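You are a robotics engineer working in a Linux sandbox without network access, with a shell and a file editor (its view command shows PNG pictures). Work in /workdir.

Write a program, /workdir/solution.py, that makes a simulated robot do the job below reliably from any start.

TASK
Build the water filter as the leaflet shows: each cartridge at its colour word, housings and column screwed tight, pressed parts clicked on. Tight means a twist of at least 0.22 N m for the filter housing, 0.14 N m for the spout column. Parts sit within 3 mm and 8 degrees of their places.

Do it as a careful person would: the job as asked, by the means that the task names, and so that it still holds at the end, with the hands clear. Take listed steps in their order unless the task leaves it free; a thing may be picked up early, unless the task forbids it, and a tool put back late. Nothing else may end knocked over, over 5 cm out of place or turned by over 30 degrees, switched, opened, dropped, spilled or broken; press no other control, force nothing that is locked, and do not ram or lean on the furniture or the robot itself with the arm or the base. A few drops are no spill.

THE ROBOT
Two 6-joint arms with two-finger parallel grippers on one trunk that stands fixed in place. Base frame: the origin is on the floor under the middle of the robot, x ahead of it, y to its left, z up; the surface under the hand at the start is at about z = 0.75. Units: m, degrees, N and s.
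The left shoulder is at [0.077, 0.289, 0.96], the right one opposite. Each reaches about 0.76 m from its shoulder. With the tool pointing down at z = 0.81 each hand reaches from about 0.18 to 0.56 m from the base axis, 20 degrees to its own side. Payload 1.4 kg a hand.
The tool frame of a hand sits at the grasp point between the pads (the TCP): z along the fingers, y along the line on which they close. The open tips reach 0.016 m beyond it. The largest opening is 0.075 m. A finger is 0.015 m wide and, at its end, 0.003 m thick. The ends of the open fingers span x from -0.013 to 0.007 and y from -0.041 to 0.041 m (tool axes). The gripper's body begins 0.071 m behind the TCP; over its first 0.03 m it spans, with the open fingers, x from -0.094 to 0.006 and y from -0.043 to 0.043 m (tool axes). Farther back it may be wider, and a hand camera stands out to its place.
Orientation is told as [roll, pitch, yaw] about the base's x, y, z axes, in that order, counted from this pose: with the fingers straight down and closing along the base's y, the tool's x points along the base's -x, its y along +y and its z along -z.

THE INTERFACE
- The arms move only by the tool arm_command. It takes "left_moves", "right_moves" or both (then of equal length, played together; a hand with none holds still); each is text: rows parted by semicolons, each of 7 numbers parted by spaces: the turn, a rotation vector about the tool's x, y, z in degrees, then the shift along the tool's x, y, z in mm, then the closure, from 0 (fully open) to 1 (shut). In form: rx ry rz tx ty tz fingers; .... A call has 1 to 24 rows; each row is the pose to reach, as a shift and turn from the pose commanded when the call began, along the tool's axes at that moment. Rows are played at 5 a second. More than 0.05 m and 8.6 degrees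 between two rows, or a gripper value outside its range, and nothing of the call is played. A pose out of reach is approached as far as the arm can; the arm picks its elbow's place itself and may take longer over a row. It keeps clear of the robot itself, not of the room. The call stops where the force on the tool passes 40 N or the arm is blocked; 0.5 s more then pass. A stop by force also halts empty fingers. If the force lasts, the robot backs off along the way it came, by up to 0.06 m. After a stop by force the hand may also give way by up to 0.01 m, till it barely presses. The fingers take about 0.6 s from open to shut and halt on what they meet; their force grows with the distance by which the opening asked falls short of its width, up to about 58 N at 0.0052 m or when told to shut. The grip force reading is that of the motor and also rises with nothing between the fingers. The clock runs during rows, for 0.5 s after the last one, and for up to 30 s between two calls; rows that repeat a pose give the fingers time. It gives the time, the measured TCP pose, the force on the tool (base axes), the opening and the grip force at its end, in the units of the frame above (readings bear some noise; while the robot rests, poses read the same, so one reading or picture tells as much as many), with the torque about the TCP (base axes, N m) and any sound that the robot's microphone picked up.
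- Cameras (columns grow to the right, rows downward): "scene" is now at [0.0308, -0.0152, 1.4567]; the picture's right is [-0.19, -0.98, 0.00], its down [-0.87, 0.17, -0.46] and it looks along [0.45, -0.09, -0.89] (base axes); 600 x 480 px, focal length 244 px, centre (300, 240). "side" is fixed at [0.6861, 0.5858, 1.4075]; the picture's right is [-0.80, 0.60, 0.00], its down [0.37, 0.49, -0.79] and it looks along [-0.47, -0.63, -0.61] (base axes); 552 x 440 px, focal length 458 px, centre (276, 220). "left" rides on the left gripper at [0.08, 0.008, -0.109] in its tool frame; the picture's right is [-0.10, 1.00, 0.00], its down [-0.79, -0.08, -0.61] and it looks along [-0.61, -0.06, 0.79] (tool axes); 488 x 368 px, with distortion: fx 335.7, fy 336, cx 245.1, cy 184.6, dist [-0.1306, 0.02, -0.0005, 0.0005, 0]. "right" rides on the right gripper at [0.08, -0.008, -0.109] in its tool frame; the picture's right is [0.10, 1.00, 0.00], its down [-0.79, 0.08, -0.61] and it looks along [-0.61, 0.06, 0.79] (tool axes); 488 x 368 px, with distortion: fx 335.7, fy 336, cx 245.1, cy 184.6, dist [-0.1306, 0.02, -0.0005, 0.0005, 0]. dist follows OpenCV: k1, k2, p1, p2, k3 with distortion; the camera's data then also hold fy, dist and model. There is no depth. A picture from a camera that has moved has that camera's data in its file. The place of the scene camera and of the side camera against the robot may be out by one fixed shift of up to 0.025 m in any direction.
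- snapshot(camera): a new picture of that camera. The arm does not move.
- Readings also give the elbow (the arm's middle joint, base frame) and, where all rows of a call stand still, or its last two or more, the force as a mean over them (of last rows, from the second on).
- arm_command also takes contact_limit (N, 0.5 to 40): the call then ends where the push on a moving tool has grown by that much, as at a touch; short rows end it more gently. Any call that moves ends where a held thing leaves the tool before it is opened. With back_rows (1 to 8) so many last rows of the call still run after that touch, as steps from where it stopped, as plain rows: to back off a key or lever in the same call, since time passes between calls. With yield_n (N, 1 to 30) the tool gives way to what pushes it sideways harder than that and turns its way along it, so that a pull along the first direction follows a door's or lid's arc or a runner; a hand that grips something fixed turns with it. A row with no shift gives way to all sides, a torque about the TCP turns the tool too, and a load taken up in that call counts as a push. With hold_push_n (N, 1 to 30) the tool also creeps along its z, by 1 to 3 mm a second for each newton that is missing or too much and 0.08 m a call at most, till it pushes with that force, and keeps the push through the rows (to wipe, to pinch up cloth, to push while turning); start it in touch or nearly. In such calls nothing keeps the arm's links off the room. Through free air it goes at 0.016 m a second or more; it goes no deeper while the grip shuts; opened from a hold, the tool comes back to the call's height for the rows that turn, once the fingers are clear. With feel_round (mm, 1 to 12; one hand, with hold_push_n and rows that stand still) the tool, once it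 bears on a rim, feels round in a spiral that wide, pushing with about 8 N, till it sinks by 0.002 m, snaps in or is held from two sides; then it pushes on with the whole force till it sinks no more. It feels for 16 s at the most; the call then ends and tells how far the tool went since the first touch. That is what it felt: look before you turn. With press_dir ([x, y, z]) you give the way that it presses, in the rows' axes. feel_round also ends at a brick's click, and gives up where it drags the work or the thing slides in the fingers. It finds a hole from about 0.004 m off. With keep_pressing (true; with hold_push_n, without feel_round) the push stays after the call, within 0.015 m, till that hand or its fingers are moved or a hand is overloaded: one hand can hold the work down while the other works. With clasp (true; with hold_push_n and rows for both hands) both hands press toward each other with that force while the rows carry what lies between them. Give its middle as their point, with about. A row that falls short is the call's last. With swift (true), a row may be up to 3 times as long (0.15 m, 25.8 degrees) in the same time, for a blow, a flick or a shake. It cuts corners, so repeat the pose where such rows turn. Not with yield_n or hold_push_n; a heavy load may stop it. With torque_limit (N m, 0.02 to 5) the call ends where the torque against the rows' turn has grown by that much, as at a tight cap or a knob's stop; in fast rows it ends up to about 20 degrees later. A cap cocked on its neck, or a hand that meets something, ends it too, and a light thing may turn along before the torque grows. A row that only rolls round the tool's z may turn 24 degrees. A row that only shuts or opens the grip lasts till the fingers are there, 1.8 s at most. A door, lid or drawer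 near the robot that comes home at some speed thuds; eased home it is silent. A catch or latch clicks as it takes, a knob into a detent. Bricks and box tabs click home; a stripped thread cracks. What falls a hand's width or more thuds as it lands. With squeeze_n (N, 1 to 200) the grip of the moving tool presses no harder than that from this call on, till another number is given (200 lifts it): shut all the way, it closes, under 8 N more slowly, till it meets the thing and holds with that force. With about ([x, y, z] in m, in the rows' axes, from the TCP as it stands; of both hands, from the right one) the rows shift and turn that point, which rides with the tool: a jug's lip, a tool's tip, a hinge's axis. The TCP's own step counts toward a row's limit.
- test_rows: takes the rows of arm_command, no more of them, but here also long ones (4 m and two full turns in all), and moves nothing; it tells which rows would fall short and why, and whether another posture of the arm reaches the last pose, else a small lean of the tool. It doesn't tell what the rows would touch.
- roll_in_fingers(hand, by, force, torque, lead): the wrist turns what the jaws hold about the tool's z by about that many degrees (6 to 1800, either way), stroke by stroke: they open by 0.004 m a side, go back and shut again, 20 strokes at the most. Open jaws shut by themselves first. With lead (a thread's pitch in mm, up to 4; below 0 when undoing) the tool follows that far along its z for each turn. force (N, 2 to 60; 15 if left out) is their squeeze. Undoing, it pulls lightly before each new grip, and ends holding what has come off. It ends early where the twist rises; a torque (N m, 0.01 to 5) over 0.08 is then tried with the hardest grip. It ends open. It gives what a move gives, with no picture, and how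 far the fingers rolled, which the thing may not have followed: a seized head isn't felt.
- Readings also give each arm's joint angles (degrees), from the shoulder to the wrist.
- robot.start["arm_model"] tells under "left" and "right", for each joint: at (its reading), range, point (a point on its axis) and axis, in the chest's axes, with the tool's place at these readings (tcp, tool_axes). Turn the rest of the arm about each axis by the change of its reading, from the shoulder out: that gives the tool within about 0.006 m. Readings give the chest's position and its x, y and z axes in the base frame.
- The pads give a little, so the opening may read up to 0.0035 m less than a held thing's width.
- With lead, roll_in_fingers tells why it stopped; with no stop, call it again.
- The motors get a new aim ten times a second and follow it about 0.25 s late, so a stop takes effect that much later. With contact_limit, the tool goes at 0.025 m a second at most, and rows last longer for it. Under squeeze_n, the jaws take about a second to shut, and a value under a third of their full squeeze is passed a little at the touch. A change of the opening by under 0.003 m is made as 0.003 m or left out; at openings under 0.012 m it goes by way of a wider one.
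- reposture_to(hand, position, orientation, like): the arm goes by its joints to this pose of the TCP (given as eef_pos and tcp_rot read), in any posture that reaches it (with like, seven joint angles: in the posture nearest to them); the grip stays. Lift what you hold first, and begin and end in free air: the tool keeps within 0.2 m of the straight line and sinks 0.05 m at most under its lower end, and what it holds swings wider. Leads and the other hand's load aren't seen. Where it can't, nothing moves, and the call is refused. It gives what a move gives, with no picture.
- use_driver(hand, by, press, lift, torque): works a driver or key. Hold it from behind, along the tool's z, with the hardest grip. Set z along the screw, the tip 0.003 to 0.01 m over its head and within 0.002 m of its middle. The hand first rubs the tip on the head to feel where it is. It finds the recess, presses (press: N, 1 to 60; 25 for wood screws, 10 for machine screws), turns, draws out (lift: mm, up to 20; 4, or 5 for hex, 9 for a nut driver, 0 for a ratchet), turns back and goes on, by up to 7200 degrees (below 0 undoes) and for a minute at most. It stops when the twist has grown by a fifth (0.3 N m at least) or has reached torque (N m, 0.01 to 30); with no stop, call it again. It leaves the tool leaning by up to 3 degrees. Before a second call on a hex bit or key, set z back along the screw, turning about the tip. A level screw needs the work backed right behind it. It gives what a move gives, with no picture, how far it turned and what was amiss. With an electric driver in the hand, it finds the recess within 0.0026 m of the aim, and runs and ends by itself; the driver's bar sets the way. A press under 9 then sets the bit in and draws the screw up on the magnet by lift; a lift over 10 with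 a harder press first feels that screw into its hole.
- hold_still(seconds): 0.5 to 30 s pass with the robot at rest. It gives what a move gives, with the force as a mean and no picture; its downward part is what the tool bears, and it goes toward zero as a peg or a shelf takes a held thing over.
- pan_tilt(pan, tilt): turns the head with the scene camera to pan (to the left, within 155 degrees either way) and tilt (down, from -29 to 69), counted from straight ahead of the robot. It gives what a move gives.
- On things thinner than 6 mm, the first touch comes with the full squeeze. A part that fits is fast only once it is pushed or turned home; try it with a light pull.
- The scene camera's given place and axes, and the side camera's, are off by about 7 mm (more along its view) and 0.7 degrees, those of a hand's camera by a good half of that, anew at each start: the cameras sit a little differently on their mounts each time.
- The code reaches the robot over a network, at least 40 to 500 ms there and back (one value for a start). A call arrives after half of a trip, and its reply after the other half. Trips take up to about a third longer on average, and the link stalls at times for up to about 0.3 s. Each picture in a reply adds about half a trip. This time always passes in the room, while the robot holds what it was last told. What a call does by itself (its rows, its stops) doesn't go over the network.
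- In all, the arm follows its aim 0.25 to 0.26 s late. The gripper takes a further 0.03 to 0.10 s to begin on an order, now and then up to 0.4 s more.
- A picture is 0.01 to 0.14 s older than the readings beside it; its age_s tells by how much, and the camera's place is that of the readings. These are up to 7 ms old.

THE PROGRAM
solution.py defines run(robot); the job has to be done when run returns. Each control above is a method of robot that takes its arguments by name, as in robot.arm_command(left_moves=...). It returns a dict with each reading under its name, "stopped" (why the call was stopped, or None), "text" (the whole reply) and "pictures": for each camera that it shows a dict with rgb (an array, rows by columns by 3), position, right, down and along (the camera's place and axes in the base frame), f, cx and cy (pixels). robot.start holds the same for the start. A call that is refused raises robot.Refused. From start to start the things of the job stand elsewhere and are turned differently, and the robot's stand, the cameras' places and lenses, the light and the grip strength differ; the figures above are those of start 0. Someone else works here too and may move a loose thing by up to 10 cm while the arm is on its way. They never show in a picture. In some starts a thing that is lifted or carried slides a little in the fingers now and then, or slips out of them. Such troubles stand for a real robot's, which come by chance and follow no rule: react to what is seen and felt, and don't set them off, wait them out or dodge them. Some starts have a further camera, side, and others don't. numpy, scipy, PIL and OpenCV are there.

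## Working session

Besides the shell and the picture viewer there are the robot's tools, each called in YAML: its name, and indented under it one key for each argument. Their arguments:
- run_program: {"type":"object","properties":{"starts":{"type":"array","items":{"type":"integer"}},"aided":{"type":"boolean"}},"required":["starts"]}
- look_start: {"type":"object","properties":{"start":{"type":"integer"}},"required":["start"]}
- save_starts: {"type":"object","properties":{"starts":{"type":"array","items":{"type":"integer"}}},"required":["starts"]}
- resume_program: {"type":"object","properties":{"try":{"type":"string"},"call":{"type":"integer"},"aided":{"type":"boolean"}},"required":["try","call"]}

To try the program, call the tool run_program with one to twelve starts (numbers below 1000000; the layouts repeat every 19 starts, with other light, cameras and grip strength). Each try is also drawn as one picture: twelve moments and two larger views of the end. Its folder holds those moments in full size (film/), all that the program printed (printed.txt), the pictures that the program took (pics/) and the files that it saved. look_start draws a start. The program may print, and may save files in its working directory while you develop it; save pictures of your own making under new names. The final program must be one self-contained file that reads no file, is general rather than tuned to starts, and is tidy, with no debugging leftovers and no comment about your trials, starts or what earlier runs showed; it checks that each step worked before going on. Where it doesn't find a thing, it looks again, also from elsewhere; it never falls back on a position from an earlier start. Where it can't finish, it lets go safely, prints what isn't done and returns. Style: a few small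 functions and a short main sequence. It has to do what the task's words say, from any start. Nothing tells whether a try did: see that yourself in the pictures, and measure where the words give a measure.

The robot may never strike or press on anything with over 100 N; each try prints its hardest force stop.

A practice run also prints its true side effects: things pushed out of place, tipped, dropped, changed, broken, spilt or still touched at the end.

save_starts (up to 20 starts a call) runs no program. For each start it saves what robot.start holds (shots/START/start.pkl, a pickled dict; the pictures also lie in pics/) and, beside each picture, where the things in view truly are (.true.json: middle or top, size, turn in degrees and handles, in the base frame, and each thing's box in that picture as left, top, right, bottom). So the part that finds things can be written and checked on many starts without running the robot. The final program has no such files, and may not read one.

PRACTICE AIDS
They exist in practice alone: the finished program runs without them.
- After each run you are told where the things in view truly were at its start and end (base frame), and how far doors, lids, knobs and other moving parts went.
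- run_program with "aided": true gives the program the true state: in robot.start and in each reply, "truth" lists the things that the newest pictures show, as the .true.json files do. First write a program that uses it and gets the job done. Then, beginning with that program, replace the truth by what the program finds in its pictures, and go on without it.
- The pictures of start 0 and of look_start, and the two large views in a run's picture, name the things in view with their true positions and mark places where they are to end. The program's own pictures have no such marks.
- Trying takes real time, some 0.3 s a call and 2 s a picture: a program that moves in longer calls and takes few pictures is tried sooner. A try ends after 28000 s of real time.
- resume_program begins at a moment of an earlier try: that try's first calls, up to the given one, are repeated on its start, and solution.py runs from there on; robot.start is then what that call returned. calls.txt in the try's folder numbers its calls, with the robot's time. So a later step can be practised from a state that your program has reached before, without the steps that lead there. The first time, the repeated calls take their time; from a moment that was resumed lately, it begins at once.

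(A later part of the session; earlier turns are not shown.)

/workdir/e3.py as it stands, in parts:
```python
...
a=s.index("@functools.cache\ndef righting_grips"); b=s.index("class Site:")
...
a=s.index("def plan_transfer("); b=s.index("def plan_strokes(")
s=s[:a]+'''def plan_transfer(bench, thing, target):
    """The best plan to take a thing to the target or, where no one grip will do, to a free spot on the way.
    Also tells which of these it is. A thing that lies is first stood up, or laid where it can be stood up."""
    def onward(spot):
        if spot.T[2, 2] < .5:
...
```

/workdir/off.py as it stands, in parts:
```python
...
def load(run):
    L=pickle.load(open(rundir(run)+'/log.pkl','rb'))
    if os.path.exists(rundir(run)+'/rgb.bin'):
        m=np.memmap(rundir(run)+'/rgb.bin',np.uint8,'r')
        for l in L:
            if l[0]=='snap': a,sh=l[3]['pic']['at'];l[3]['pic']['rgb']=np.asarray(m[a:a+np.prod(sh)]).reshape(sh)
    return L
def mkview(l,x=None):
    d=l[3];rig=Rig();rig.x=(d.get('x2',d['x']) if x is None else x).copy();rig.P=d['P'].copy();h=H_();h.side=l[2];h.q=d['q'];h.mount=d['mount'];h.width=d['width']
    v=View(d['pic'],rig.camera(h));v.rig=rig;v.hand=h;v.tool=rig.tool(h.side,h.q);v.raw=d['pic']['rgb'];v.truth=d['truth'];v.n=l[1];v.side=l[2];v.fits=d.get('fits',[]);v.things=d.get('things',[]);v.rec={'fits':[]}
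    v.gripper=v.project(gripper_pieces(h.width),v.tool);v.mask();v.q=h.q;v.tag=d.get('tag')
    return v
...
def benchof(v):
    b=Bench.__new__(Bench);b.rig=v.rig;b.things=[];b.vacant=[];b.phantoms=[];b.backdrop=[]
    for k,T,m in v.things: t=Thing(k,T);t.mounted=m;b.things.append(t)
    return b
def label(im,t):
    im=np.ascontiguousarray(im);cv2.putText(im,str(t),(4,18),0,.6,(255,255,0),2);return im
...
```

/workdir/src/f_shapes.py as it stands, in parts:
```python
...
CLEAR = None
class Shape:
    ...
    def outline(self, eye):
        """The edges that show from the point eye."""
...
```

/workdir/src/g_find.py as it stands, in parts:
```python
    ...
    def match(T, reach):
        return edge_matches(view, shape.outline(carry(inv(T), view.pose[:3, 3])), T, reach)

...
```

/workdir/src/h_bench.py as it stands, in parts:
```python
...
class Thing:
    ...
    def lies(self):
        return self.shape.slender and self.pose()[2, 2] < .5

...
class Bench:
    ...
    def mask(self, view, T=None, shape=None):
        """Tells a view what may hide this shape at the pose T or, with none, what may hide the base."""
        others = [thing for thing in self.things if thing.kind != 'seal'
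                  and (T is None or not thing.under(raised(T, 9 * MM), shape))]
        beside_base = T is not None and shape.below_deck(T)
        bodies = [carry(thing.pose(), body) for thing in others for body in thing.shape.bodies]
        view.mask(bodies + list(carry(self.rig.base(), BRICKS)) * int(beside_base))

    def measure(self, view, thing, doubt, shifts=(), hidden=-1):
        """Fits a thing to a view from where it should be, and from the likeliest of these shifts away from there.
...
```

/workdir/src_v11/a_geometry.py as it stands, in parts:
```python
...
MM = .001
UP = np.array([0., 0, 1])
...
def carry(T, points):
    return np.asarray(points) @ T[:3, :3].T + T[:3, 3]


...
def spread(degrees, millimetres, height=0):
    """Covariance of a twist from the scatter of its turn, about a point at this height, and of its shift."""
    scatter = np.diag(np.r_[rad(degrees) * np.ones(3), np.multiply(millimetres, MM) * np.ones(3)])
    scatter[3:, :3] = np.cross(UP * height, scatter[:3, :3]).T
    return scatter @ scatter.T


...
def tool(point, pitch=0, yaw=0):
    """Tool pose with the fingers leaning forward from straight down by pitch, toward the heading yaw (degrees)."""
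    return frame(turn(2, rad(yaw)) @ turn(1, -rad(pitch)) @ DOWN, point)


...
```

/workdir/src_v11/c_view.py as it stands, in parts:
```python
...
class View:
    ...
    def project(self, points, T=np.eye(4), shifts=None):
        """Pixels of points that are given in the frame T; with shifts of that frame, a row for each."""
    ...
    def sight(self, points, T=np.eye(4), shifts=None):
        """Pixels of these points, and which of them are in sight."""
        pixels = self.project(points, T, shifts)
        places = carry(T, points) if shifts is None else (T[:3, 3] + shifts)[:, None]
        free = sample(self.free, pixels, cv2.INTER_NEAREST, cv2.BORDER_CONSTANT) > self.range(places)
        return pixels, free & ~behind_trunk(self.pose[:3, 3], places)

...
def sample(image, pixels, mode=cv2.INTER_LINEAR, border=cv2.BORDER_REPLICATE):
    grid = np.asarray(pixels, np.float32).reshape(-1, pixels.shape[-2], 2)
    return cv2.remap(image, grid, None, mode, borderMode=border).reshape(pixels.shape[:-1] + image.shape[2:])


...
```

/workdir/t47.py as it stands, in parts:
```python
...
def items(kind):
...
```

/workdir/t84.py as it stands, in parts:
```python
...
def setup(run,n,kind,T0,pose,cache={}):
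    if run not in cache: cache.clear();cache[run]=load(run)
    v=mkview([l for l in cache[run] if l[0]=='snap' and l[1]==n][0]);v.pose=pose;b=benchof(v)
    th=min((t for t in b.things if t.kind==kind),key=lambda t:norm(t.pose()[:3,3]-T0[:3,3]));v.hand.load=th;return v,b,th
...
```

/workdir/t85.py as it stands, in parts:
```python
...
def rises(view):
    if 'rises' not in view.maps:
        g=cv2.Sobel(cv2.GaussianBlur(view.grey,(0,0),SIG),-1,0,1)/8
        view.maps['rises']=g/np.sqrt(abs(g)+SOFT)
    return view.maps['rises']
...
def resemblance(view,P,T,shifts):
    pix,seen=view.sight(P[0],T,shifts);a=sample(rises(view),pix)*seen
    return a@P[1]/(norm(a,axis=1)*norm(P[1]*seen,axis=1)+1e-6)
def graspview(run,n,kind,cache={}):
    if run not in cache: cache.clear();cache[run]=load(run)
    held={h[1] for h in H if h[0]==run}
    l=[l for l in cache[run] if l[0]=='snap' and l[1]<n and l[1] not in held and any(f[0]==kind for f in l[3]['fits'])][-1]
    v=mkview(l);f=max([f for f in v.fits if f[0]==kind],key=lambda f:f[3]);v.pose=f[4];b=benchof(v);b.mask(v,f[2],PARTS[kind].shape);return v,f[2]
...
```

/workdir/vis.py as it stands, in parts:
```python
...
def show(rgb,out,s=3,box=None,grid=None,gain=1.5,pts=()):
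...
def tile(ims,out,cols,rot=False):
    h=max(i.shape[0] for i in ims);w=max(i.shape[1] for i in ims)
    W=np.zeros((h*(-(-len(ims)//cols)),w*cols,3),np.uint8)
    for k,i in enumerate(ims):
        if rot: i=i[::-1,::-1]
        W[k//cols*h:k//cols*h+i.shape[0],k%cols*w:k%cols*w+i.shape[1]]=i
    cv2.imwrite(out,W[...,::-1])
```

```bash
cd /workdir && nproc && time python3 t85.py orange,black,white,housing,spout 4 2>&1 | head -150
```

```text
2
3153 285 281 orange 3121 best 0.5 ncc 0.40 second 0.26 at 6.5 | kept dz 0.7 q 0.25 slid dz 0.7 q 0.26
3157 210 207 orange 3656 best 0.0 ncc 0.56 second 0.16 at -3.0 | kept dz 0.4 q 0.52 slid dz 0.4 q 0.52
3158 150 143 orange 3105 best 0.0 ncc 0.54 second 0.23 at -7.5 | kept dz 0.1 q 0.51 slid dz 0.1 q 0.51
3159 188 174 orange 2437 best 0.5 ncc 0.86 second 0.27 at -11.5 | kept dz -0.1 q 0.10 slid dz -5.4 q 0.46
3162 215 209 orange 3158 best 0.0 ncc 0.77 second 0.40 at -5.5 | kept dz 0.1 q 0.29 slid dz 0.0 q 0.29
3163 145 135 orange 3652 best -0.5 ncc 0.48 second 0.26 at -3.5 | kept dz -2.9 q 0.44 slid dz -3.1 q 0.44
3167 172 168 orange 3489 best -0.5 ncc 0.32 second 0.22 at 3.0 | kept dz -0.1 q 0.48 slid dz -0.1 q 0.48
3170 153 147 orange 3128 best 0.0 ncc 0.60 second 0.33 at 5.5 | kept dz 0.1 q 0.31 slid dz 0.1 q 0.31
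3182 164 160 orange 2796 best -0.5 ncc 0.42 second 0.18 at -30.0 | kept dz 0.2 q 0.51 slid dz 0.1 q 0.50
5201 88 82 orange 3393 best -0.5 ncc 0.45 second 0.18 at -4.5 | kept dz -4.2 q 0.53 slid dz -4.3 q 0.53
5220 92 82 orange 3528 best 0.0 ncc 0.24 second 0.18 at -7.5 | kept dz 0.1 q 0.49 slid dz 0.0 q 0.49
7250 160 157 orange 3170 best 0.0 ncc 0.80 second 0.15 at -14.0 | kept dz 0.5 q 0.59 slid dz 0.5 q 0.60
7251 189 183 orange 3271 best 0.0 ncc 0.52 second 0.23 at -7.0 | kept dz -0.0 q 0.55 slid dz 0.0 q 0.54
7252 200 190 orange 3653 best 0.0 ncc 0.41 second 0.18 at -3.0 | kept dz 0.1 q 0.39 slid dz 0.2 q 0.39
7254 166 160 orange 2082 best 0.0 ncc 0.76 second 0.29 at -12.5 | kept dz 0.1 q 0.45 slid dz 0.0 q 0.46
7255 195 182 orange 3145 best 3.0 ncc 0.75 second 0.35 at -2.5 | kept dz -0.7 q 0.20 slid dz -2.3 q 0.15
7258 150 147 orange 3098 best 0.0 ncc 0.40 second 0.23 at -30.0 | kept dz 1.0 q 0.47 slid dz 1.0 q 0.47
7262 174 168 orange 3498 best 0.0 ncc 0.30 second 0.24 at -3.5 | kept dz 0.0 q 0.47 slid dz 0.0 q 0.47
7263 145 135 orange 3189 best 0.0 ncc 0.51 second 0.20 at -10.5 | kept dz -0.4 q 0.49 slid dz -0.4 q 0.50
7267 143 140 orange 3138 best 0.5 ncc 0.68 second 0.32 at 6.0 | kept dz -0.1 q 0.38 slid dz -0.1 q 0.38
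3153 307 303 black  3228 best 0.0 ncc 0.60 second 0.15 at 3.0 | kept dz 1.2 q 0.52 slid dz 1.3 q 0.52
3157 192 188 black  3645 best -0.5 ncc 0.49 second 0.20 at -3.5 | kept dz 0.4 q 0.57 slid dz 0.3 q 0.57
3159 221 218 black  3362 best 0.5 ncc 0.82 second 0.12 at 3.5 | kept dz 0.3 q 0.66 slid dz 0.3 q 0.66
3163 172 169 black  3634 best 0.0 ncc 0.72 second 0.21 at -3.0 | kept dz 0.3 q 0.58 slid dz 0.4 q 0.58
3167 195 192 black  3636 best 0.0 ncc 0.67 second 0.14 at -3.0 | kept dz -0.2 q 0.60 slid dz -0.1 q 0.60
3171 223 220 black  3660 best 0.0 ncc 0.62 second 0.17 at -3.0 | kept dz 0.3 q 0.63 slid dz 0.2 q 0.63
5201 112 108 black  3646 best 0.0 ncc 0.71 second 0.22 at -3.0 | kept dz 0.9 q 0.59 slid dz 0.8 q 0.59
5239 110 107 black  3650 best 0.5 ncc 0.69 second 0.18 at -2.5 | kept dz 0.3 q 0.58 slid dz 0.3 q 0.57
7251 216 213 black  3526 best 0.0 ncc 0.77 second 0.13 at -20.5 | kept dz 0.0 q 0.60 slid dz 0.0 q 0.60
7253 183 179 black  3591 best -0.5 ncc 0.84 second 0.26 at -3.5 | kept dz 1.4 q 0.65 slid dz 1.4 q 0.64
7255 232 229 black  3279 best 0.0 ncc 0.67 second 0.10 at 3.0 | kept dz -0.5 q 0.66 slid dz -0.5 q 0.67
7262 195 192 black  3625 best -0.5 ncc 0.47 second 0.13 at 2.5 | kept dz 0.1 q 0.61 slid dz 0.0 q 0.61
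7266 210 207 black  3655 best 0.0 ncc 0.60 second 0.13 at -3.0 | kept dz -0.1 q 0.60 slid dz -0.1 q 0.60
3153 378 375 white  3176 best 0.5 ncc 0.71 second 0.30 at -2.5 | kept dz 0.4 q 0.63 slid dz 0.4 q 0.63
3154 220 215 white  3354 best 0.0 ncc 0.75 second 0.22 at -3.0 | kept dz -0.0 q 0.66 slid dz 0.0 q 0.66
3158 188 183 white  3661 best 0.0 ncc 0.43 second 0.37 at -5.0 | kept dz -0.1 q 0.57 slid dz -0.0 q 0.58
3159 246 237 white  3163 best 0.5 ncc 0.70 second 0.30 at -4.0 | kept dz 0.1 q 0.65 slid dz 0.1 q 0.65
3163 193 187 white  3643 best 0.0 ncc 0.44 second 0.37 at -6.5 | kept dz -0.4 q 0.54 slid dz -0.4 q 0.54
3167 217 212 white  3648 best -0.5 ncc 0.54 second 0.45 at -3.5 | kept dz -0.0 q 0.54 slid dz -0.0 q 0.54
3171 245 240 white  3661 best -0.5 ncc 0.49 second 0.37 at -3.5 | kept dz 0.0 q 0.53 slid dz 0.0 q 0.53
5201 133 128 white  3647 best -0.5 ncc 0.42 second 0.40 at -4.5 | kept dz -0.3 q 0.54 slid dz -0.3 q 0.54
5239 132 127 white  3680 best -1.0 ncc 0.47 second 0.39 at -6.0 | kept dz -0.1 q 0.51 slid dz -0.1 q 0.51
7251 238 233 white  3660 best -0.5 ncc 0.66 second 0.42 at -3.5 | kept dz 0.1 q 0.51 slid dz 0.2 q 0.51
7253 203 198 white  3601 best 0.0 ncc 0.43 second 0.37 at -5.0 | kept dz 0.2 q 0.58 slid dz 0.2 q 0.58
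7255 251 248 white  3548 best 0.0 ncc 0.47 second 0.31 at -3.0 | kept dz 0.8 q 0.59 slid dz 0.8 q 0.59
7262 215 212 white  3630 best -2.0 ncc 0.36 second 0.28 at -5.0 | kept dz 0.4 q 0.56 slid dz 0.5 q 0.56
7266 229 226 white  3635 best -1.0 ncc 0.55 second 0.31 at -5.0 | kept dz 0.7 q 0.51 slid dz 0.6 q 0.52
3153 463 460 housin 1508 best 0.0 ncc 0.79 second 0.29 at 4.5 | kept dz 0.2 q 0.57 slid dz 0.3 q 0.58
3153 529 524 housin 545 best 0.5 ncc 0.71 second 0.33 at -4.5 | kept dz -0.0 q 0.74 slid dz -0.0 q 0.74
3153 604 595 housin 1414 best 0.5 ncc 0.83 second 0.36 at -29.0 | kept dz 0.1 q 0.50 slid dz 0.0 q 0.51
3154 379 376 housin 551 best 5.5 ncc 0.71 second 0.15 at -7.0 | kept dz 0.1 q 0.59 slid dz 0.1 q 0.59
3154 448 443 housin 1738 best 0.0 ncc 0.71 second 0.26 at -25.0 | kept dz 0.0 q 0.57 slid dz -0.0 q 0.57
3157 337 326 housin 2998 best 0.0 ncc 0.53 second 0.12 at -3.0 | kept dz 0.1 q 0.76 slid dz 0.1 q 0.75
3157 480 477 housin 875 best 0.0 ncc 0.89 second 0.19 at -3.0 | kept dz 0.1 q 0.87 slid dz 0.1 q 0.87
3158 266 260 housin 2818 best 0.0 ncc 0.45 second 0.19 at 5.5 | kept dz -0.0 q 0.73 slid dz 0.0 q 0.73
3158 331 320 housin 600 best 0.5 ncc 0.61 second 0.27 at -17.0 | kept dz -0.0 q 0.82 slid dz -0.0 q 0.81
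3159 323 319 housin 1720 best 0.0 ncc 0.78 second 0.29 at 4.5 | kept dz 0.9 q 0.55 slid dz 0.9 q 0.55
3159 394 389 housin 2757 best 0.0 ncc 0.74 second 0.26 at 3.0 | kept dz 0.1 q 0.79 slid dz 0.2 q 0.79
3159 475 472 housin 1368 best 3.5 ncc 0.78 second 0.30 at -1.5 | kept dz -1.0 q 0.57 slid dz -1.0 q 0.57
3162 352 347 housin 2850 best 0.0 ncc 0.48 second 0.23 at 6.0 | kept dz 0.1 q 0.72 slid dz 0.1 q 0.72
3162 420 410 housin 1437 best 0.0 ncc 0.55 second 0.19 at 11.5 | kept dz -0.0 q 0.64 slid dz -0.0 q 0.63
3163 329 326 housin 2726 best 0.0 ncc 0.77 second 0.25 at -3.0 | kept dz 0.0 q 0.64 slid dz -0.0 q 0.64
3163 395 384 housin 3012 best 0.0 ncc 0.57 second 0.22 at -17.5 | kept dz 0.0 q 0.80 slid dz -0.1 q 0.80
3165 335 332 housin 1264 best 0.0 ncc 0.82 second 0.35 at 5.5 | kept dz -0.3 q 0.53 slid dz -0.3 q 0.54
3165 406 400 housin 549 best 4.0 ncc 0.72 second 0.28 at -22.5 | kept dz -0.1 q 0.64 slid dz -0.2 q 0.64
3165 489 478 housin 1669 best 4.0 ncc 0.84 second 0.43 at -26.5 | kept dz -0.2 q 0.58 slid dz -0.1 q 0.55
3167 397 394 housin 2837 best 0.0 ncc 0.87 second 0.24 at -3.0 | kept dz 0.1 q 0.78 slid dz 0.1 q 0.78
3167 464 459 housin 2808 best 0.0 ncc 0.65 second 0.13 at 3.0 | kept dz 0.1 q 0.78 slid dz 0.1 q 0.76
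3170 289 280 housin 2092 best 0.0 ncc 0.65 second 0.18 at -3.0 | kept dz 0.0 q 0.75 slid dz -0.0 q 0.76
3170 409 406 housin 1967 best 0.0 ncc 0.89 second 0.27 at -3.0 | kept dz 0.7 q 0.74 slid dz 0.7 q 0.74
3171 322 317 housin 2803 best 0.0 ncc 0.51 second 0.21 at 11.5 | kept dz 0.1 q 0.66 slid dz 0.0 q 0.66
3171 443 440 housin 3033 best 0.0 ncc 0.72 second 0.21 at -5.0 | kept dz 0.3 q 0.74 slid dz 0.3 q 0.74
3182 383 380 housin 3057 best 0.0 ncc 0.77 second 0.25 at -3.0 | kept dz 0.5 q 0.78 slid dz 0.6 q 0.78
3182 449 440 housin 2796 best 0.0 ncc 0.65 second 0.03 at 9.5 | kept dz -0.0 q 0.79 slid dz 0.0 q 0.77
7250 345 342 housin 2094 best 0.0 ncc 0.87 second 0.30 at -3.0 | kept dz 0.7 q 0.77 slid dz 0.7 q 0.77
7250 409 404 housin 2783 best 0.0 ncc 0.69 second 0.14 at -3.0 | kept dz 0.1 q 0.83 slid dz 0.1 q 0.83
7251 328 318 housin 1389 best 0.5 ncc 0.59 second 0.21 at -26.5 | kept dz 0.0 q 0.63 slid dz 0.0 q 0.63
7251 454 451 housin 2348 best 3.5 ncc 0.68 second 0.25 at 0.0 | kept dz -3.2 q 0.78 slid dz -3.2 q 0.78
7252 288 283 housin 2982 best 0.0 ncc 0.48 second 0.08 at -4.5 | kept dz 0.1 q 0.77 slid dz 0.1 q 0.76
7252 360 348 housin 2818 best -0.5 ncc 0.61 second 0.17 at -3.5 | kept dz 0.0 q 0.73 slid dz 0.1 q 0.72
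7253 282 279 housin 2727 best 0.0 ncc 0.80 second 0.20 at 3.0 | kept dz 0.4 q 0.71 slid dz 0.4 q 0.70
7253 347 337 housin 556 best 0.5 ncc 0.85 second 0.18 at -25.5 | kept dz 0.2 q 0.66 slid dz 0.3 q 0.71
7254 284 281 housin 1163 best 1.0 ncc 0.72 second 0.17 at -3.5 | kept dz -1.0 q 0.44 slid dz -1.5 q 0.48
7254 353 348 housin 2794 best 0.0 ncc 0.68 second 0.17 at 7.0 | kept dz 0.1 q 0.73 slid dz 0.1 q 0.73
7254 431 427 housin 1617 best 1.0 ncc 0.78 second 0.25 at -3.5 | kept dz -0.5 q 0.57 slid dz -0.5 q 0.57
7255 334 328 housin 1779 best 0.5 ncc 0.51 second 0.19 at 3.5 | kept dz -0.1 q 0.56 slid dz -0.1 q 0.56
7255 404 395 housin 528 best 0.0 ncc 0.89 second 0.16 at -17.0 | kept dz 0.0 q 0.71 slid dz -0.0 q 0.72
7258 347 344 housin 2784 best 0.0 ncc 0.61 second 0.20 at -3.0 | kept dz 0.1 q 0.60 slid dz 0.2 q 0.60
7258 476 472 housin 2704 best 2.5 ncc 0.72 second 0.13 at -0.5 | kept dz -0.7 q 0.83 slid dz -0.7 q 0.83
7262 324 319 housin 1840 best 0.5 ncc 0.53 second 0.15 at -22.5 | kept dz -0.8 q 0.71 slid dz -0.8 q 0.70
7262 392 383 housin 2772 best -0.5 ncc 0.61 second 0.14 at -18.0 | kept dz 0.2 q 0.73 slid dz 0.2 q 0.70
7263 271 268 housin 520 best 6.5 ncc 0.87 second 0.14 at -17.0 | kept dz -0.4 q 0.82 slid dz -0.3 q 0.82
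7263 340 334 housin 2339 best -0.5 ncc 0.72 second 0.19 at 4.5 | kept dz 0.0 q 0.76 slid dz 0.1 q 0.76
7263 409 400 housin 2811 best 0.0 ncc 0.65 second 0.17 at -3.0 | kept dz -0.1 q 0.77 slid dz -0.3 q 0.76
7266 394 388 housin 2751 best 3.0 ncc 0.51 second 0.31 at -0.5 | kept dz -0.1 q 0.79 slid dz -0.0 q 0.78
7267 281 278 housin 1273 best 0.0 ncc 0.85 second 0.25 at -4.5 | kept dz 0.4 q 0.52 slid dz 0.1 q 0.53
7267 350 345 housin 545 best 0.5 ncc 0.68 second 0.14 at 5.0 | kept dz -0.0 q 0.72 slid dz -0.0 q 0.72
7267 421 412 housin 1401 best 0.5 ncc 0.73 second 0.30 at -3.0 | kept dz 0.3 q 0.47 slid dz 0.9 q 0.53
3153 826 823 spout 773 best -0.5 ncc 0.39 second 0.35 at -4.0 | kept dz 2.4 q 0.65 slid dz 3.0 q 0.66
3157 775 772 spout 775 best -1.0 ncc 0.73 second 0.46 at 2.0 | kept dz -1.0 q 0.62 slid dz -2.3 q 0.61
3159 696 693 spout 773 best 0.0 ncc 0.84 second 0.69 at -3.0 | kept dz 0.5 q 0.59 slid dz 1.8 q 0.66
3163 720 717 spout 828 best 0.0 ncc 0.89 second 0.70 at -3.0 | kept dz -0.3 q 0.52 slid dz 0.6 q 0.51
3167 750 747 spout 783 best 0.0 ncc 0.79 second 0.50 at -3.0 | kept dz 1.8 q 0.70 slid dz 2.4 q 0.68
3171 774 770 spout 773 best -0.5 ncc 0.69 second 0.33 at -30.0 | kept dz 0.2 q 0.62 slid dz 3.5 q 0.69
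5203 158 155 spout 783 best -1.5 ncc 0.53 second 0.39 at 1.5 | kept dz 0.7 q 0.65 slid dz 1.7 q 0.63
5206 149 145 spout 774 best 0.0 ncc 0.83 second 0.53 at -3.0 | kept dz 2.3 q 0.59 slid dz 2.7 q 0.60
5211 150 147 spout 773 best -1.0 ncc 0.44 second 0.25 at -4.0 | kept dz 1.2 q 0.63 slid dz 1.3 q 0.64
5223 152 149 spout 773 best 0.0 ncc 0.62 second 0.27 at -29.0 | kept dz 1.7 q 0.67 slid dz 1.8 q 0.67
5244 165 162 spout 773 best -1.0 ncc 0.45 second 0.32 at -4.0 | kept dz -3.4 q 0.63 slid dz -4.4 q 0.62
7251 707 703 spout 775 best -0.5 ncc 0.71 second 0.38 at -3.5 | kept dz -0.1 q 0.73 slid dz -0.1 q 0.73
7253 634 630 spout 755 best -0.5 ncc 0.66 second 0.22 at 2.5 | kept dz 0.9 q 0.67 slid dz 1.0 q 0.66
7255 722 718 spout 773 best -1.0 ncc 0.76 second 0.60 at -4.0 | kept dz 1.5 q 0.65 slid dz 1.9 q 0.66
7262 765 761 spout 773 best -1.0 ncc 0.79 second 0.50 at 2.0 | kept dz 0.5 q 0.70 slid dz 0.5 q 0.71
7266 708 705 spout 773 best -0.5 ncc 0.63 second 0.24 at -30.0 | kept dz -1.0 q 0.58 slid dz 0.1 q 0.65
real	0m21.947s
user	0m28.180s
sys	0m1.315s
```

```bash
cd /workdir && cat > t86.py <<'E'
from t85 import *
import sys
cases=[a.split(':') for a in sys.argv[1:]]
ims=[]
for r,n in cases:
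    h=[h for h in H if h[0][2:3]+h[0][-3:]==r and h[1]==int(n)][0]
    run,n,k,level,T0,Tk,qk,Ts,qs,pose=h
    v,b,th=setup(run,n,k,T0,pose);gv,GT=graspview(run,n,k);sh=th.shape
    for vv,T in ((gv,GT),(v,Tk)):
        o=sh.outline(carry(inv(T),vv.pose[:3,3]))[0]
        ims.append(label(show(vv.raw,None,1,gain=200/np.percentile(vv.raw,97),pts=[(vv.project(o,T),(255,0,255))])[::-1,::-1],f'{r} #{vv.n} lev{level}'))
    print(r,n,deg(inv(inv(gv.pose)@GT)@(inv(v.pose)@Tk)))
tile(ims,'v/a.png',4)
E
python3 t86.py 3154:379 3165:406 7263:271 7251:454
```

```text
3154 379 [ 0.3  0.4 -0.2  0.1  0.9 -4.4]
3165 406 [ 0.3  0.8  0.2 -7.2  1.  -5.4]
7263 271 [ 0.2 -0.3 -0.3  1.2  0.4 -4.3]
7251 454 [ 0.2 -0.6 -0.2  2.7 -1.9 -3. ]
```

View /workdir/v/a.png

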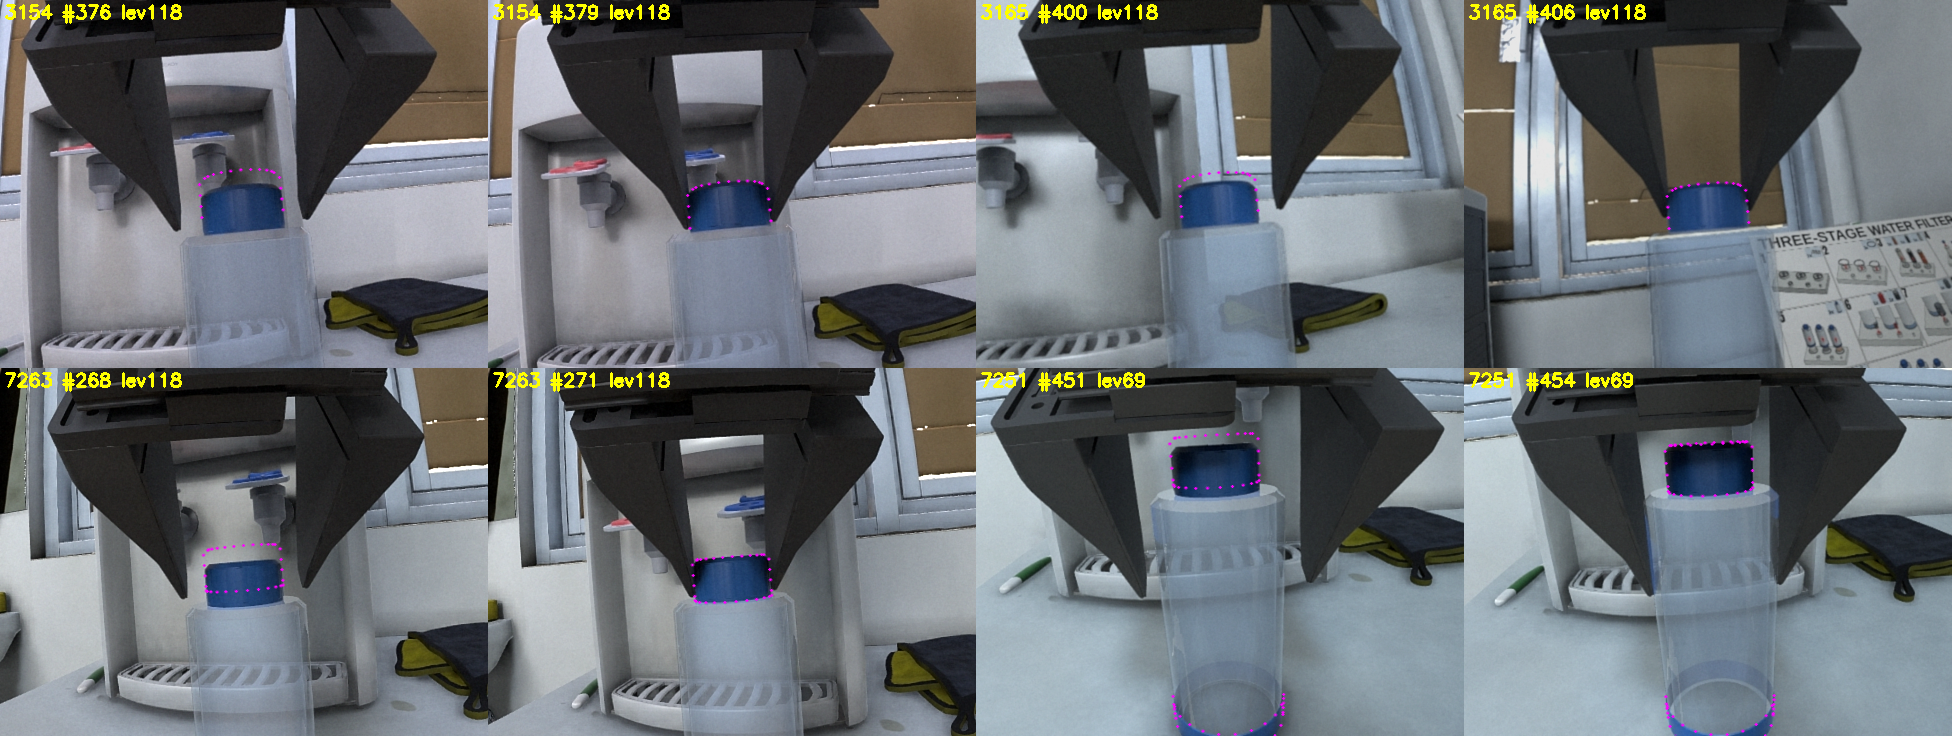

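```bash
cd /workdir && grep -n -B3 -A6 "#376 fit" runs/033_start154/dev.txt; grep -n -B3 -A6 "#268 fit" runs/037_start263/dev.txt; grep -n -B3 -A6 "#451 fit" runs/037_start251/dev.txt;  grep -n -B3 -A6 "#400 fit" runs/033_start165/dev.txt
```

```text
241-MARK 370 t=868 step 11 housing cpu 79
242-  plan housing [658. 178. 754.] 9.4 left direct p62 y0 p62 y-15 level 118
243-    #373 fit housing  q 0.82 seen 0.59 [ 0.1 -0.1  0. ] [-2.   0.4 -3.9] z 749.8
244:    #376 fit housing  q 0.19 seen 0.37 [-0. -0. -0.] [-0.9  0.2  0.8] z 754.5
245-   at grasp [-0.   0.   0.   2.4  0.6 -0.3]
246-   width 32.8 of 33.6
247-   lag 10.4
248-    #379 fit housing held q 0.59 seen 0.20 [0.1 0.5 0. ] [-1.   0.1  0.1] z 773.3
249-    #379 fit housing held q 0.59 seen 0.20 [-0.   0.2 -0. ] [-0.6 -0.1  0.1] z 773.3
250-    #382 fit housing held q 0.65 seen 0.20 [ 0.1 -0.4  0. ] [ 0.8 -0.2  0. ] z 903.9
181-MARK 263 t=506 step 10 housing cpu 94
182-  plan housing [621. 296. 754.] 8.0 left direct p55 y15 p55 y-15 level 118
183-    #265 fit housing  q 0.86 seen 0.58 [-0.   0.1 -0. ] [ 1.9  0.9 -3.9] z 749.8
184:    #268 fit housing  q 0.15 seen 0.50 [-0.1  0.  -0. ] [-1.4 -1.2  1.4] z 755.1
185-   at grasp [ 0.1  0.4 -0.   1.8 -0.7 -0.2]
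186-   width 33.0 of 33.6
187-   lag 8.5
188-    #271 fit housing held q 0.82 seen 0.33 [-0.  -0.5 -0. ] [ 0.6  0.3 -0.4] z 775.4
189-    #271 fit housing held q 0.82 seen 0.33 [-0.  -0.7 -0. ] [ 0.8  0.4 -0.3] z 775.4
190-    #274 fit housing held q 0.78 seen 0.31 [-0.1 -0.3 -0. ] [ 0.4 -0.   0.1] z 904.5
285-MARK 445 t=920 step 12 housing cpu 109
286-  plan housing [621. 340. 754.] 0.9 left direct p34 y0 p34 y-15 level 69
287-    #448 fit housing  q 0.82 seen 0.59 [ 0. -0.  0.] [ 0.1  0.5 -3.3] z 750.4
288:    #451 fit housing  q 0.45 seen 0.73 [-0. -0. -0.] [-0.7  2.2 -1.2] z 752.5
289-   at grasp [ 0.   0.   0.1  0.2 -2.1  1.8]
290-   width 53.3 of 53.0
291-   lag 10.8
292-    #454 fit housing held q 0.78 seen 0.91 [ 0.2 -0.7  0. ] [ 3.1  0.2 -3.2] z 773.4
293-    #454 fit housing held q 0.78 seen 0.91 [ 0.2 -0.7  0. ] [ 3.1  0.2 -3.2] z 773.3
294-    #457 fit housing held q 0.75 seen 0.91 [-0.1 -0.1  0. ] [-0.2 -0.1  0.1] z 904.5
266-MARK 394 t=934 step 11 housing cpu 79
267-  plan housing [702. 202. 754.] 9.2 left direct p62 y-15 p62 y-15 level 118
268-    #397 fit housing  q 0.83 seen 0.59 [-0.   0.1 -0. ] [-1.3  0.8 -4.1] z 749.6
269:    #400 fit housing  q 0.45 seen 0.37 [-0. -0.  0.] [ 2.1 -1.  -1.1] z 752.6
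270-   at grasp [ 0.1 -0.2  0.2 -0.1 -1.1  0.7]
271-   width 32.9 of 33.6
272-   lag 12.5
273-    #404 fit housing held q 0.59 seen 0.22 [ 0.1 -0.1  0. ] [ 0.1  0.1 -3.1] z 772.1
274-    #404 fit housing held q 0.60 seen 0.22 [0.4 0.6 0. ] [-1.7  1.1 -3.2] z 771.9
275-    #406 fit housing held q 0.64 seen 0.22 [0.3 0.4 0. ] [-1.2  0.9 -0.1] z 906.2
```

```bash
cd /workdir && python3 - <<'E'
import re,glob,collections,numpy as np
R=collections.defaultdict(list)
for f in glob.glob('runs/03[37]_*/dev.txt'):
    L=open(f).read().split('\n')
    for i,l in enumerate(L):
        if l.startswith('  plan'):
            fits=[]
            for m in L[i+1:i+9]:
                if 'at grasp' in m: break
                g=re.match(r'\s+#(\d+) fit (\S+).* q (\S+) seen .* z (\S+)',m)
                if g: fits.append((g[2],float(g[3]),float(g[4])))
            if len(fits)>=2: R[fits[0][0]].append((fits[-2][1],fits[-2][2],fits[-1][1],fits[-1][2]))
for k,r in R.items():
    r=np.array(r);print(k,len(r),'first z pct',np.percentile(r[:,1],[5,25,50,75,95]).round(1),'grasp z',np.percentile(r[:,3],[5,25,50,75,95]).round(1),'q',np.percentile(r[:,2],[5,25,50]).round(2))
E
python3 - <<'E'
import json,glob
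for s in (0,2,3,4):
    for f in glob.glob(f'/workdir/shots/{s}/pics/*scene*.true.json')[:1]:
        d=json.load(open(f));d=d if isinstance(d,list) else d.get('things',d)
        print(s,[(t['name'][:14],t.get('foot_top_z')) for t in d][:30])
E
```

```text
seal 10 first z pct [750.  752.2 758.8 760.2 763.4] grasp z [749.5 751.6 758.4 761.  765.7] q [0.43 0.59 0.61]
orange 27 first z pct [752.  752.8 753.5 754.4 771.3] grasp z [753.  753.7 754.4 755.1 771.5] q [0.31 0.37 0.48]
black 23 first z pct [750.8 751.5 751.8 752.4 752.5] grasp z [752.  752.8 752.9 753.2 753.9] q [0.44 0.57 0.58]
white 23 first z pct [751.7 752.  752.7 753.2 753.8] grasp z [752.5 753.  753.2 753.8 754.5] q [0.45 0.51 0.53]
cap 80 first z pct [753.4 753.8 754.5 755.1 756. ] grasp z [753.1 753.7 754.  754.6 755.8] q [0.   0.58 0.68]
housing 71 first z pct [749.8 752.8 754.3 754.8 756. ] grasp z [751.4 752.9 753.6 754.3 755.1] q [0.31 0.45 0.53]
strainer 23 first z pct [752.8 753.2 754.  754.6 761.4] grasp z [752.8 753.5 753.9 754.4 760.5] q [0.4  0.5  0.62]
limiter 24 first z pct [752.9 753.3 753.7 754.2 760.3] grasp z [752.9 753.2 753.6 754.4 760. ] q [0.02 0.29 0.63]
elbow 33 first z pct [752.9 753.3 753.8 754.1 754.4] grasp z [753.1 753.4 753.8 754.  754.7] q [0.15 0.5  0.57]
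column 23 first z pct [753.8 754.3 754.6 754.9 755.4] grasp z [751.8 752.4 752.8 753.8 754.3] q [0.38 0.4  0.43]
knob 29 first z pct [752.5 753.2 753.6 753.9 754.6] grasp z [752.9 753.7 753.9 754.3 755. ] q [0.22 0.36 0.47]
spout 23 first z pct [752.1 752.8 753.3 754.  755.2] grasp z [753.7 754.4 754.9 755.9 756.4] q [0.52 0.56 0.57]
0 [('filter base', [0.75, 0.801]), ('housing seal', [0.752, 0.767]), ('sediment cartr', [0.754, 0.862]), ('cartridge cap', [0.754, 0.768]), ('housing seal', [0.761, 0.765]), ('carbon cartrid', [0.754, 0.862]), ('cartridge cap', [0.754, 0.768]), ('housing seal', [0.752, 0.772]), ('mineral cartri', [0.754, 0.862]), ('cartridge cap', [0.754, 0.768]), ('flow limiter', [0.754, 0.774]), ('filter housing', [0.754, 0.887]), ('filter housing', [0.75, 0.883]), ('filter housing', [0.754, 0.887]), ('inlet elbow', [0.754, 0.791]), ('spout column', [0.754, 0.827])]
2 [('filter base', [0.75, 0.801]), ('housing seal', [0.761, 0.765]), ('sediment cartr', [0.754, 0.862]), ('cartridge cap', [0.754, 0.768]), ('housing seal', [0.761, 0.765]), ('carbon cartrid', [0.754, 0.862]), ('cartridge cap', [0.754, 0.768]), ('housing seal', [0.752, 0.77]), ('mineral cartri', [0.754, 0.862]), ('cartridge cap', [0.754, 0.768]), ('inlet strainer', [0.754, 0.774]), ('flow limiter', [0.754, 0.774]), ('filter housing', [0.754, 0.887]), ('filter housing', [0.75, 0.883]), ('filter housing', [0.754, 0.887]), ('inlet elbow', [0.754, 0.791])]
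3 [('filter base', [0.75, 0.801]), ('housing seal', [0.761, 0.765]), ('sediment cartr', [0.754, 0.862]), ('cartridge cap', [0.754, 0.768]), ('housing seal', [0.761, 0.765]), ('carbon cartrid', [0.754, 0.862]), ('cartridge cap', [0.754, 0.768]), ('housing seal', [0.761, 0.765]), ('mineral cartri', [0.754, 0.862]), ('cartridge cap', [0.754, 0.768]), ('inlet strainer', [0.754, 0.774]), ('flow limiter', [0.754, 0.774]), ('filter housing', [0.754, 0.887]), ('filter housing', [0.754, 0.887]), ('filter housing', [0.754, 0.887]), ('inlet elbow', [0.754, 0.791])]
4 [('filter base', [0.75, 0.801]), ('housing seal', [0.761, 0.765]), ('sediment cartr', [0.754, 0.862]), ('cartridge cap', [0.754, 0.768]), ('housing seal', [0.761, 0.765]), ('carbon cartrid', [0.754, 0.862]), ('cartridge cap', [0.754, 0.768]), ('housing seal', [0.761, 0.765]), ('mineral cartri', [0.754, 0.862]), ('cartridge cap', [0.754, 0.768]), ('inlet strainer', [0.754, 0.774]), ('flow limiter', [0.754, 0.774]), ('filter housing', [0.75, 0.883]), ('filter housing', [0.754, 0.887]), ('filter housing', [0.754, 0.887]), ('inlet elbow', [0.754, 0.791])]
```

```bash
cd /workdir && cp -r src src_v12 && cat > t87.py <<'E'
from t85 import *
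import t85
def portrait2(view,shape,T):
    eye = carry(inv(T), view.pose[:3, 3])
    facing = np.arctan2(eye[1], eye[0]) + np.linspace(-1.2, 1.2, 12)
    points = np.array([(radius * np.cos(a), radius * np.sin(a), z) for low, high, radius, colour in shape.drums if colour is not CLEAR
                       for a in facing for z in np.arange(low - MM, high + 2*MM, .7 * MM)])
    pixels, seen = view.sight(points, T)
    return points[seen], sample(rises(view), pixels)[seen]
def regrasp(run,n,kind,cache={}):
    if run not in cache: cache.clear();cache[run]=load(run)
    held={h[1] for h in H if h[0]==run}
    S=[l for l in cache[run] if l[0]=='snap' and l[1]<n and l[1] not in held and any(f[0]==kind for f in l[3]['fits'])]
    l=S[-1];v=mkview(l);f=[f for f in v.fits if f[0]==kind][0];v.pose=f[4];b=benchof(v)
    th=min((t for t in b.things if t.kind==kind),key=lambda t:norm(t.pose()[:3,3]-f[1][:3,3]))
    if th.lies(): return None
    T,q=b.measure(v,th,spread((.3,.3,1),(5,5,1.8)))
    return v,T,q
if __name__=='__main__':
  for kind in sys.argv[1].split(','):
    rows=[h for h in H if kind in h[2]][::int(sys.argv[2])];R=[]
    for run,n,k,level,T0,Tk,qk,Ts,qs,pose in rows:
        g=regrasp(run,n,k)
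        if g is None: continue
        gv,GT,gq=g
        v,b,th=setup(run,n,k,T0,pose);b.mask(v,T0,th.shape);o=[]
        for pf in (portrait,portrait2):
            P=pf(gv,th.shape,GT)
            zs=np.arange(-30,12,.5);S=np.array([v.tool[:3,1]*y+UP*z for z in zs for y in (-1,0,1)])*MM
            r=resemblance(v,P,Tk,S).reshape(-1,3).max(1);i=r.argmax();far=abs(zs-zs[i])>2.5
            o+=[zs[i],r[i],r[far].max()]
        R.append(o+[gq])
        if abs(o[0])>2 or abs(o[3])>2: print(run[2:3]+run[-3:],n,gv.n,k[:6],'gq %.2f'%gq,np.round(o,2),'| kept dz %.1f q %.2f slid dz %.1f q %.2f'%((Tk-T0)[2,3]*1000,qk,(Ts-T0)[2,3]*1000,qs))
    R=np.array(R);print(kind,len(R),'billboard ncc',np.percentile(R[:,1],[5,50]),'margin',np.percentile(R[:,1]-R[:,2],[5,25,50]),'surface ncc',np.percentile(R[:,4],[5,50]),'margin',np.percentile(R[:,4]-R[:,5],[5,25,50]),flush=True)
E
time python3 t87.py column,orange,black,white,spout 1; python3 t87.py housing 2
```

```text
7262 592 587 column gq 0.46 [-5.5   0.47  0.1  -5.5   0.6   0.23] | kept dz 3.4 q 0.38 slid dz -24.7 q 0.44
7262 665 587 column gq 0.46 [-5.5   0.53  0.1  -5.5   0.62  0.22] | kept dz -2.1 q 0.38 slid dz -8.9 q 0.46
column 66 billboard ncc [0.35  0.597] margin [0.175 0.378 0.459] surface ncc [0.477 0.687] margin [0.273 0.415 0.494]
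3157 213 207 orange gq 0.53 [  0.     0.39   0.14 -14.     0.28   0.22] | kept dz 0.0 q 0.47 slid dz 0.0 q 0.47
3157 217 207 orange gq 0.53 [  0.     0.38   0.12 -12.5    0.2    0.19] | kept dz 0.1 q 0.43 slid dz 0.1 q 0.43
3167 172 168 orange gq 0.46 [-0.5   0.32  0.22  2.5   0.38  0.36] | kept dz -0.1 q 0.48 slid dz -0.1 q 0.48
5201 92 82 orange gq 0.51 [-6.    0.39  0.19 -4.5   0.54  0.2 ] | kept dz -1.2 q 0.37 slid dz -5.6 q 0.59
5220 88 82 orange gq 0.52 [-4.5   0.25  0.24 -4.5   0.39  0.37] | kept dz -0.0 q 0.55 slid dz 0.0 q 0.55
5239 89 83 orange gq 0.46 [-9.5   0.28  0.18 -9.5   0.27  0.21] | kept dz 0.1 q 0.48 slid dz 0.0 q 0.48
5239 93 83 orange gq 0.46 [-4.    0.21  0.15  0.    0.21  0.18] | kept dz -0.0 q 0.47 slid dz -0.1 q 0.47
7252 196 190 orange gq 0.52 [ 0.    0.39  0.22 -3.5   0.23  0.2 ] | kept dz -0.1 q 0.40 slid dz -0.0 q 0.40
7255 195 182 orange gq 0.31 [3.   0.76 0.35 3.   0.75 0.34] | kept dz -0.7 q 0.20 slid dz -2.3 q 0.15
7255 215 210 orange gq 0.46 [  0.     0.27   0.19 -14.5    0.27   0.23] | kept dz -0.0 q 0.53 slid dz -0.1 q 0.53
orange 78 billboard ncc [0.275 0.545] margin [0.069 0.173 0.308] surface ncc [0.267 0.613] margin [0.031 0.165 0.353]
3162 237 234 black  gq 0.41 [-28.5    0.64   0.42 -24.     0.79   0.32] | kept dz -1.4 q 0.28 slid dz -26.4 q 0.53
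3162 240 234 black  gq 0.41 [-4.5   0.44  0.34  0.    0.46  0.25] | kept dz 0.8 q 0.56 slid dz 1.0 q 0.56
7250 185 182 black  gq 0.56 [-23.5    0.55   0.27 -20.     0.58   0.37] | kept dz -0.2 q 0.30 slid dz -20.7 q 0.72
7250 188 182 black  gq 0.56 [-3.    0.71  0.25  0.    0.76  0.24] | kept dz 0.2 q 0.77 slid dz 0.1 q 0.76
black 52 billboard ncc [0.423 0.629] margin [0.211 0.296 0.447] surface ncc [0.462 0.693] margin [0.181 0.288 0.454]
3158 188 183 white  gq 0.55 [ 0.    0.42  0.37 -5.5   0.39  0.38] | kept dz -0.1 q 0.57 slid dz -0.0 q 0.58
3163 193 187 white  gq 0.54 [ 0.    0.45  0.37 -4.    0.42  0.37] | kept dz -0.4 q 0.54 slid dz -0.4 q 0.54
3167 217 212 white  gq 0.52 [-0.5   0.54  0.45 -5.    0.49  0.43] | kept dz -0.0 q 0.54 slid dz -0.0 q 0.54
3182 208 203 white  gq 0.54 [-6.    0.33  0.31 -6.    0.36  0.3 ] | kept dz -0.6 q 0.56 slid dz -0.7 q 0.57
5201 133 128 white  gq 0.55 [-0.5   0.42  0.4  -5.5   0.45  0.3 ] | kept dz -0.3 q 0.54 slid dz -0.3 q 0.54
5220 130 125 white  gq 0.48 [ 0.    0.41  0.35 -6.    0.38  0.31] | kept dz -0.7 q 0.53 slid dz -0.7 q 0.53
5239 132 127 white  gq 0.52 [-1.    0.46  0.4  -6.5   0.42  0.39] | kept dz -0.1 q 0.51 slid dz -0.1 q 0.51
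7253 203 198 white  gq 0.49 [-0.5   0.44  0.37 -5.    0.38  0.38] | kept dz 0.2 q 0.58 slid dz 0.2 q 0.58
7253 207 198 white  gq 0.49 [ 0.    0.41  0.4  -4.5   0.43  0.33] | kept dz 0.2 q 0.55 slid dz 0.4 q 0.53
7258 195 190 white  gq 0.45 [-5.    0.35  0.32 -3.5   0.39  0.31] | kept dz -0.1 q 0.59 slid dz -0.1 q 0.59
white 56 billboard ncc [0.357 0.56 ] margin [0.033 0.116 0.23 ] surface ncc [0.389 0.555] margin [0.019 0.111 0.22 ]
3153 829 823 spout gq 0.69 [-4.    0.41  0.4   1.    0.49  0.41] | kept dz -0.7 q 0.49 slid dz -1.9 q 0.48
3157 778 772 spout gq 0.55 [-5.5   0.42  0.33 -4.    0.37  0.25] | kept dz -0.3 q 0.59 slid dz 0.8 q 0.50
3182 716 713 spout gq 0.65 [-13.5    0.73   0.66 -13.     0.73   0.64] | kept dz 0.0 q 0.52 slid dz -20.9 q 0.47
3182 719 713 spout gq 0.65 [-12.     0.55   0.45 -11.5    0.57   0.52] | kept dz 1.3 q 0.46 slid dz -10.8 q 0.40
7252 722 715 spout gq 0.55 [-3.5   0.42  0.36 -2.    0.43  0.4 ] | kept dz -1.0 q 0.59 slid dz -1.5 q 0.61
7258 736 732 spout gq 0.69 [-0.5   0.63  0.62 -3.    0.72  0.72] | kept dz 1.5 q 0.70 slid dz 2.0 q 0.70
7258 739 732 spout gq 0.69 [-14.5    0.52   0.5  -12.5    0.64   0.59] | kept dz 0.1 q 0.75 slid dz 0.1 q 0.74
7263 627 623 spout gq 0.52 [-30.     0.27   0.22 -30.     0.29   0.27] | kept dz -0.3 q 0.62 slid dz -0.5 q 0.56
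7263 630 623 spout gq 0.52 [7.   0.3  0.29 9.   0.26 0.26] | kept dz 0.3 q 0.68 slid dz 0.3 q 0.67
spout 64 billboard ncc [0.302 0.609] margin [0.027 0.094 0.155] surface ncc [0.362 0.596] margin [0.037 0.091 0.147]
housing 101 billboard ncc [0.517 0.735] margin [0.302 0.422 0.511] surface ncc [0.685 0.833] margin [0.392 0.502 0.556]
real	1m36.169s
user	1m57.269s
sys	0m4.824s
```

```bash
cd /workdir && sed -n '/step 18/,$p' runs/033_start182/dev.txt | cut -c1-170 | head -40; sed -i 's/gv,GT=graspview(run,n,k);sh/from t87 import regrasp;gv,GT,_=regrasp(run,n,k);sh/' t86.py; python3 t86.py 3182:716 3182:719 7258:739 3157:778
```

```text
MARK 707 t=1672 step 18 spout cpu 211
  plan spout [ 310. -442.  754.] 0.6 right direct p10 y0 p10 y0 level 46
    #710 fit spout  q 0.52 seen 0.72 [ 0.1  0.  -0.3] [0.5 1.7 0.3] z 754.0
    #713 fit spout  q 0.59 seen 1.00 [-0.  -0.  -0.1] [-0.4 -0.2  1.5] z 755.2
   at grasp [ 0.   0.3 -0.2  0.8  0.7  1.7]
   width 7.6 of 8.2
   lag 0.5
    #716 fit spout held q 0.52 seen 0.61 [-0.6  0.4 -1.3] [3.6 0.3 0. ] z 789.5
    #716 fit spout held q 0.47 seen 0.77 [-0.5  2.1 -1.1] [ 10.5   0.6 -20.9] z 768.6
    #719 fit spout held q 0.46 seen 0.74 [-0.4  0.6  1.3] [-0.8 -1.4  1.3] z 866.7
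    #719 fit spout held q 0.40 seen 0.74 [-0.1  3.7 -1.3] [  0.4  -0.7 -10.8] z 854.7
    base True [-0.2 -0.5  0.3]
    #719 fit column  q 0.18 seen 0.29 [ 0.2  0.  -0. ] [0.1 0.9 0.1] z 780.1
     offset [0. 0.]
     peck tries 1 miss [ 0.3 -0.7] depth 7.7
    pushed [ 0.2  0.7 -0.2 -2.8  0.2  4.9]
    push 7 [0, 0] 3.9  [0.9, -1.0, 7.2] [-0.03, 0.0, 0.03]
    push 10 [0, 0] 3.1  [0.0, -0.2, 11.9] [-0.03, 0.04, 0.01]
   #726 1713s   {'heard': 'snap'}
    push 14 [0, 0] 2.2 snap [0.9, -0.3, 15.8] [0.01, 0.25, 0.01]
    eased [ 0.1  0.7 -0.3 -3.6  0.3  4.5]
    base True [-0.2  0.1  1. ]
    #731 fit spout  q 0.57 seen 0.73 [0.6 0.1 0.8] [-0.3 -0.2 -0.1] z 839.9
END 733 t=1725 cpu 215 rss 265
3182 716 [-0.8  0.3 -1.3 -2.1 -1.1  0.3]
3182 719 [-1.2  0.8 -0.  -1.3  0.3  1.5]
7258 739 [-0.6 -0.2  0.2  2.5 -2.2 -6.5]
3157 778 [-1.1  1.3 -1.3 -4.1  1.2 -3.4]
```

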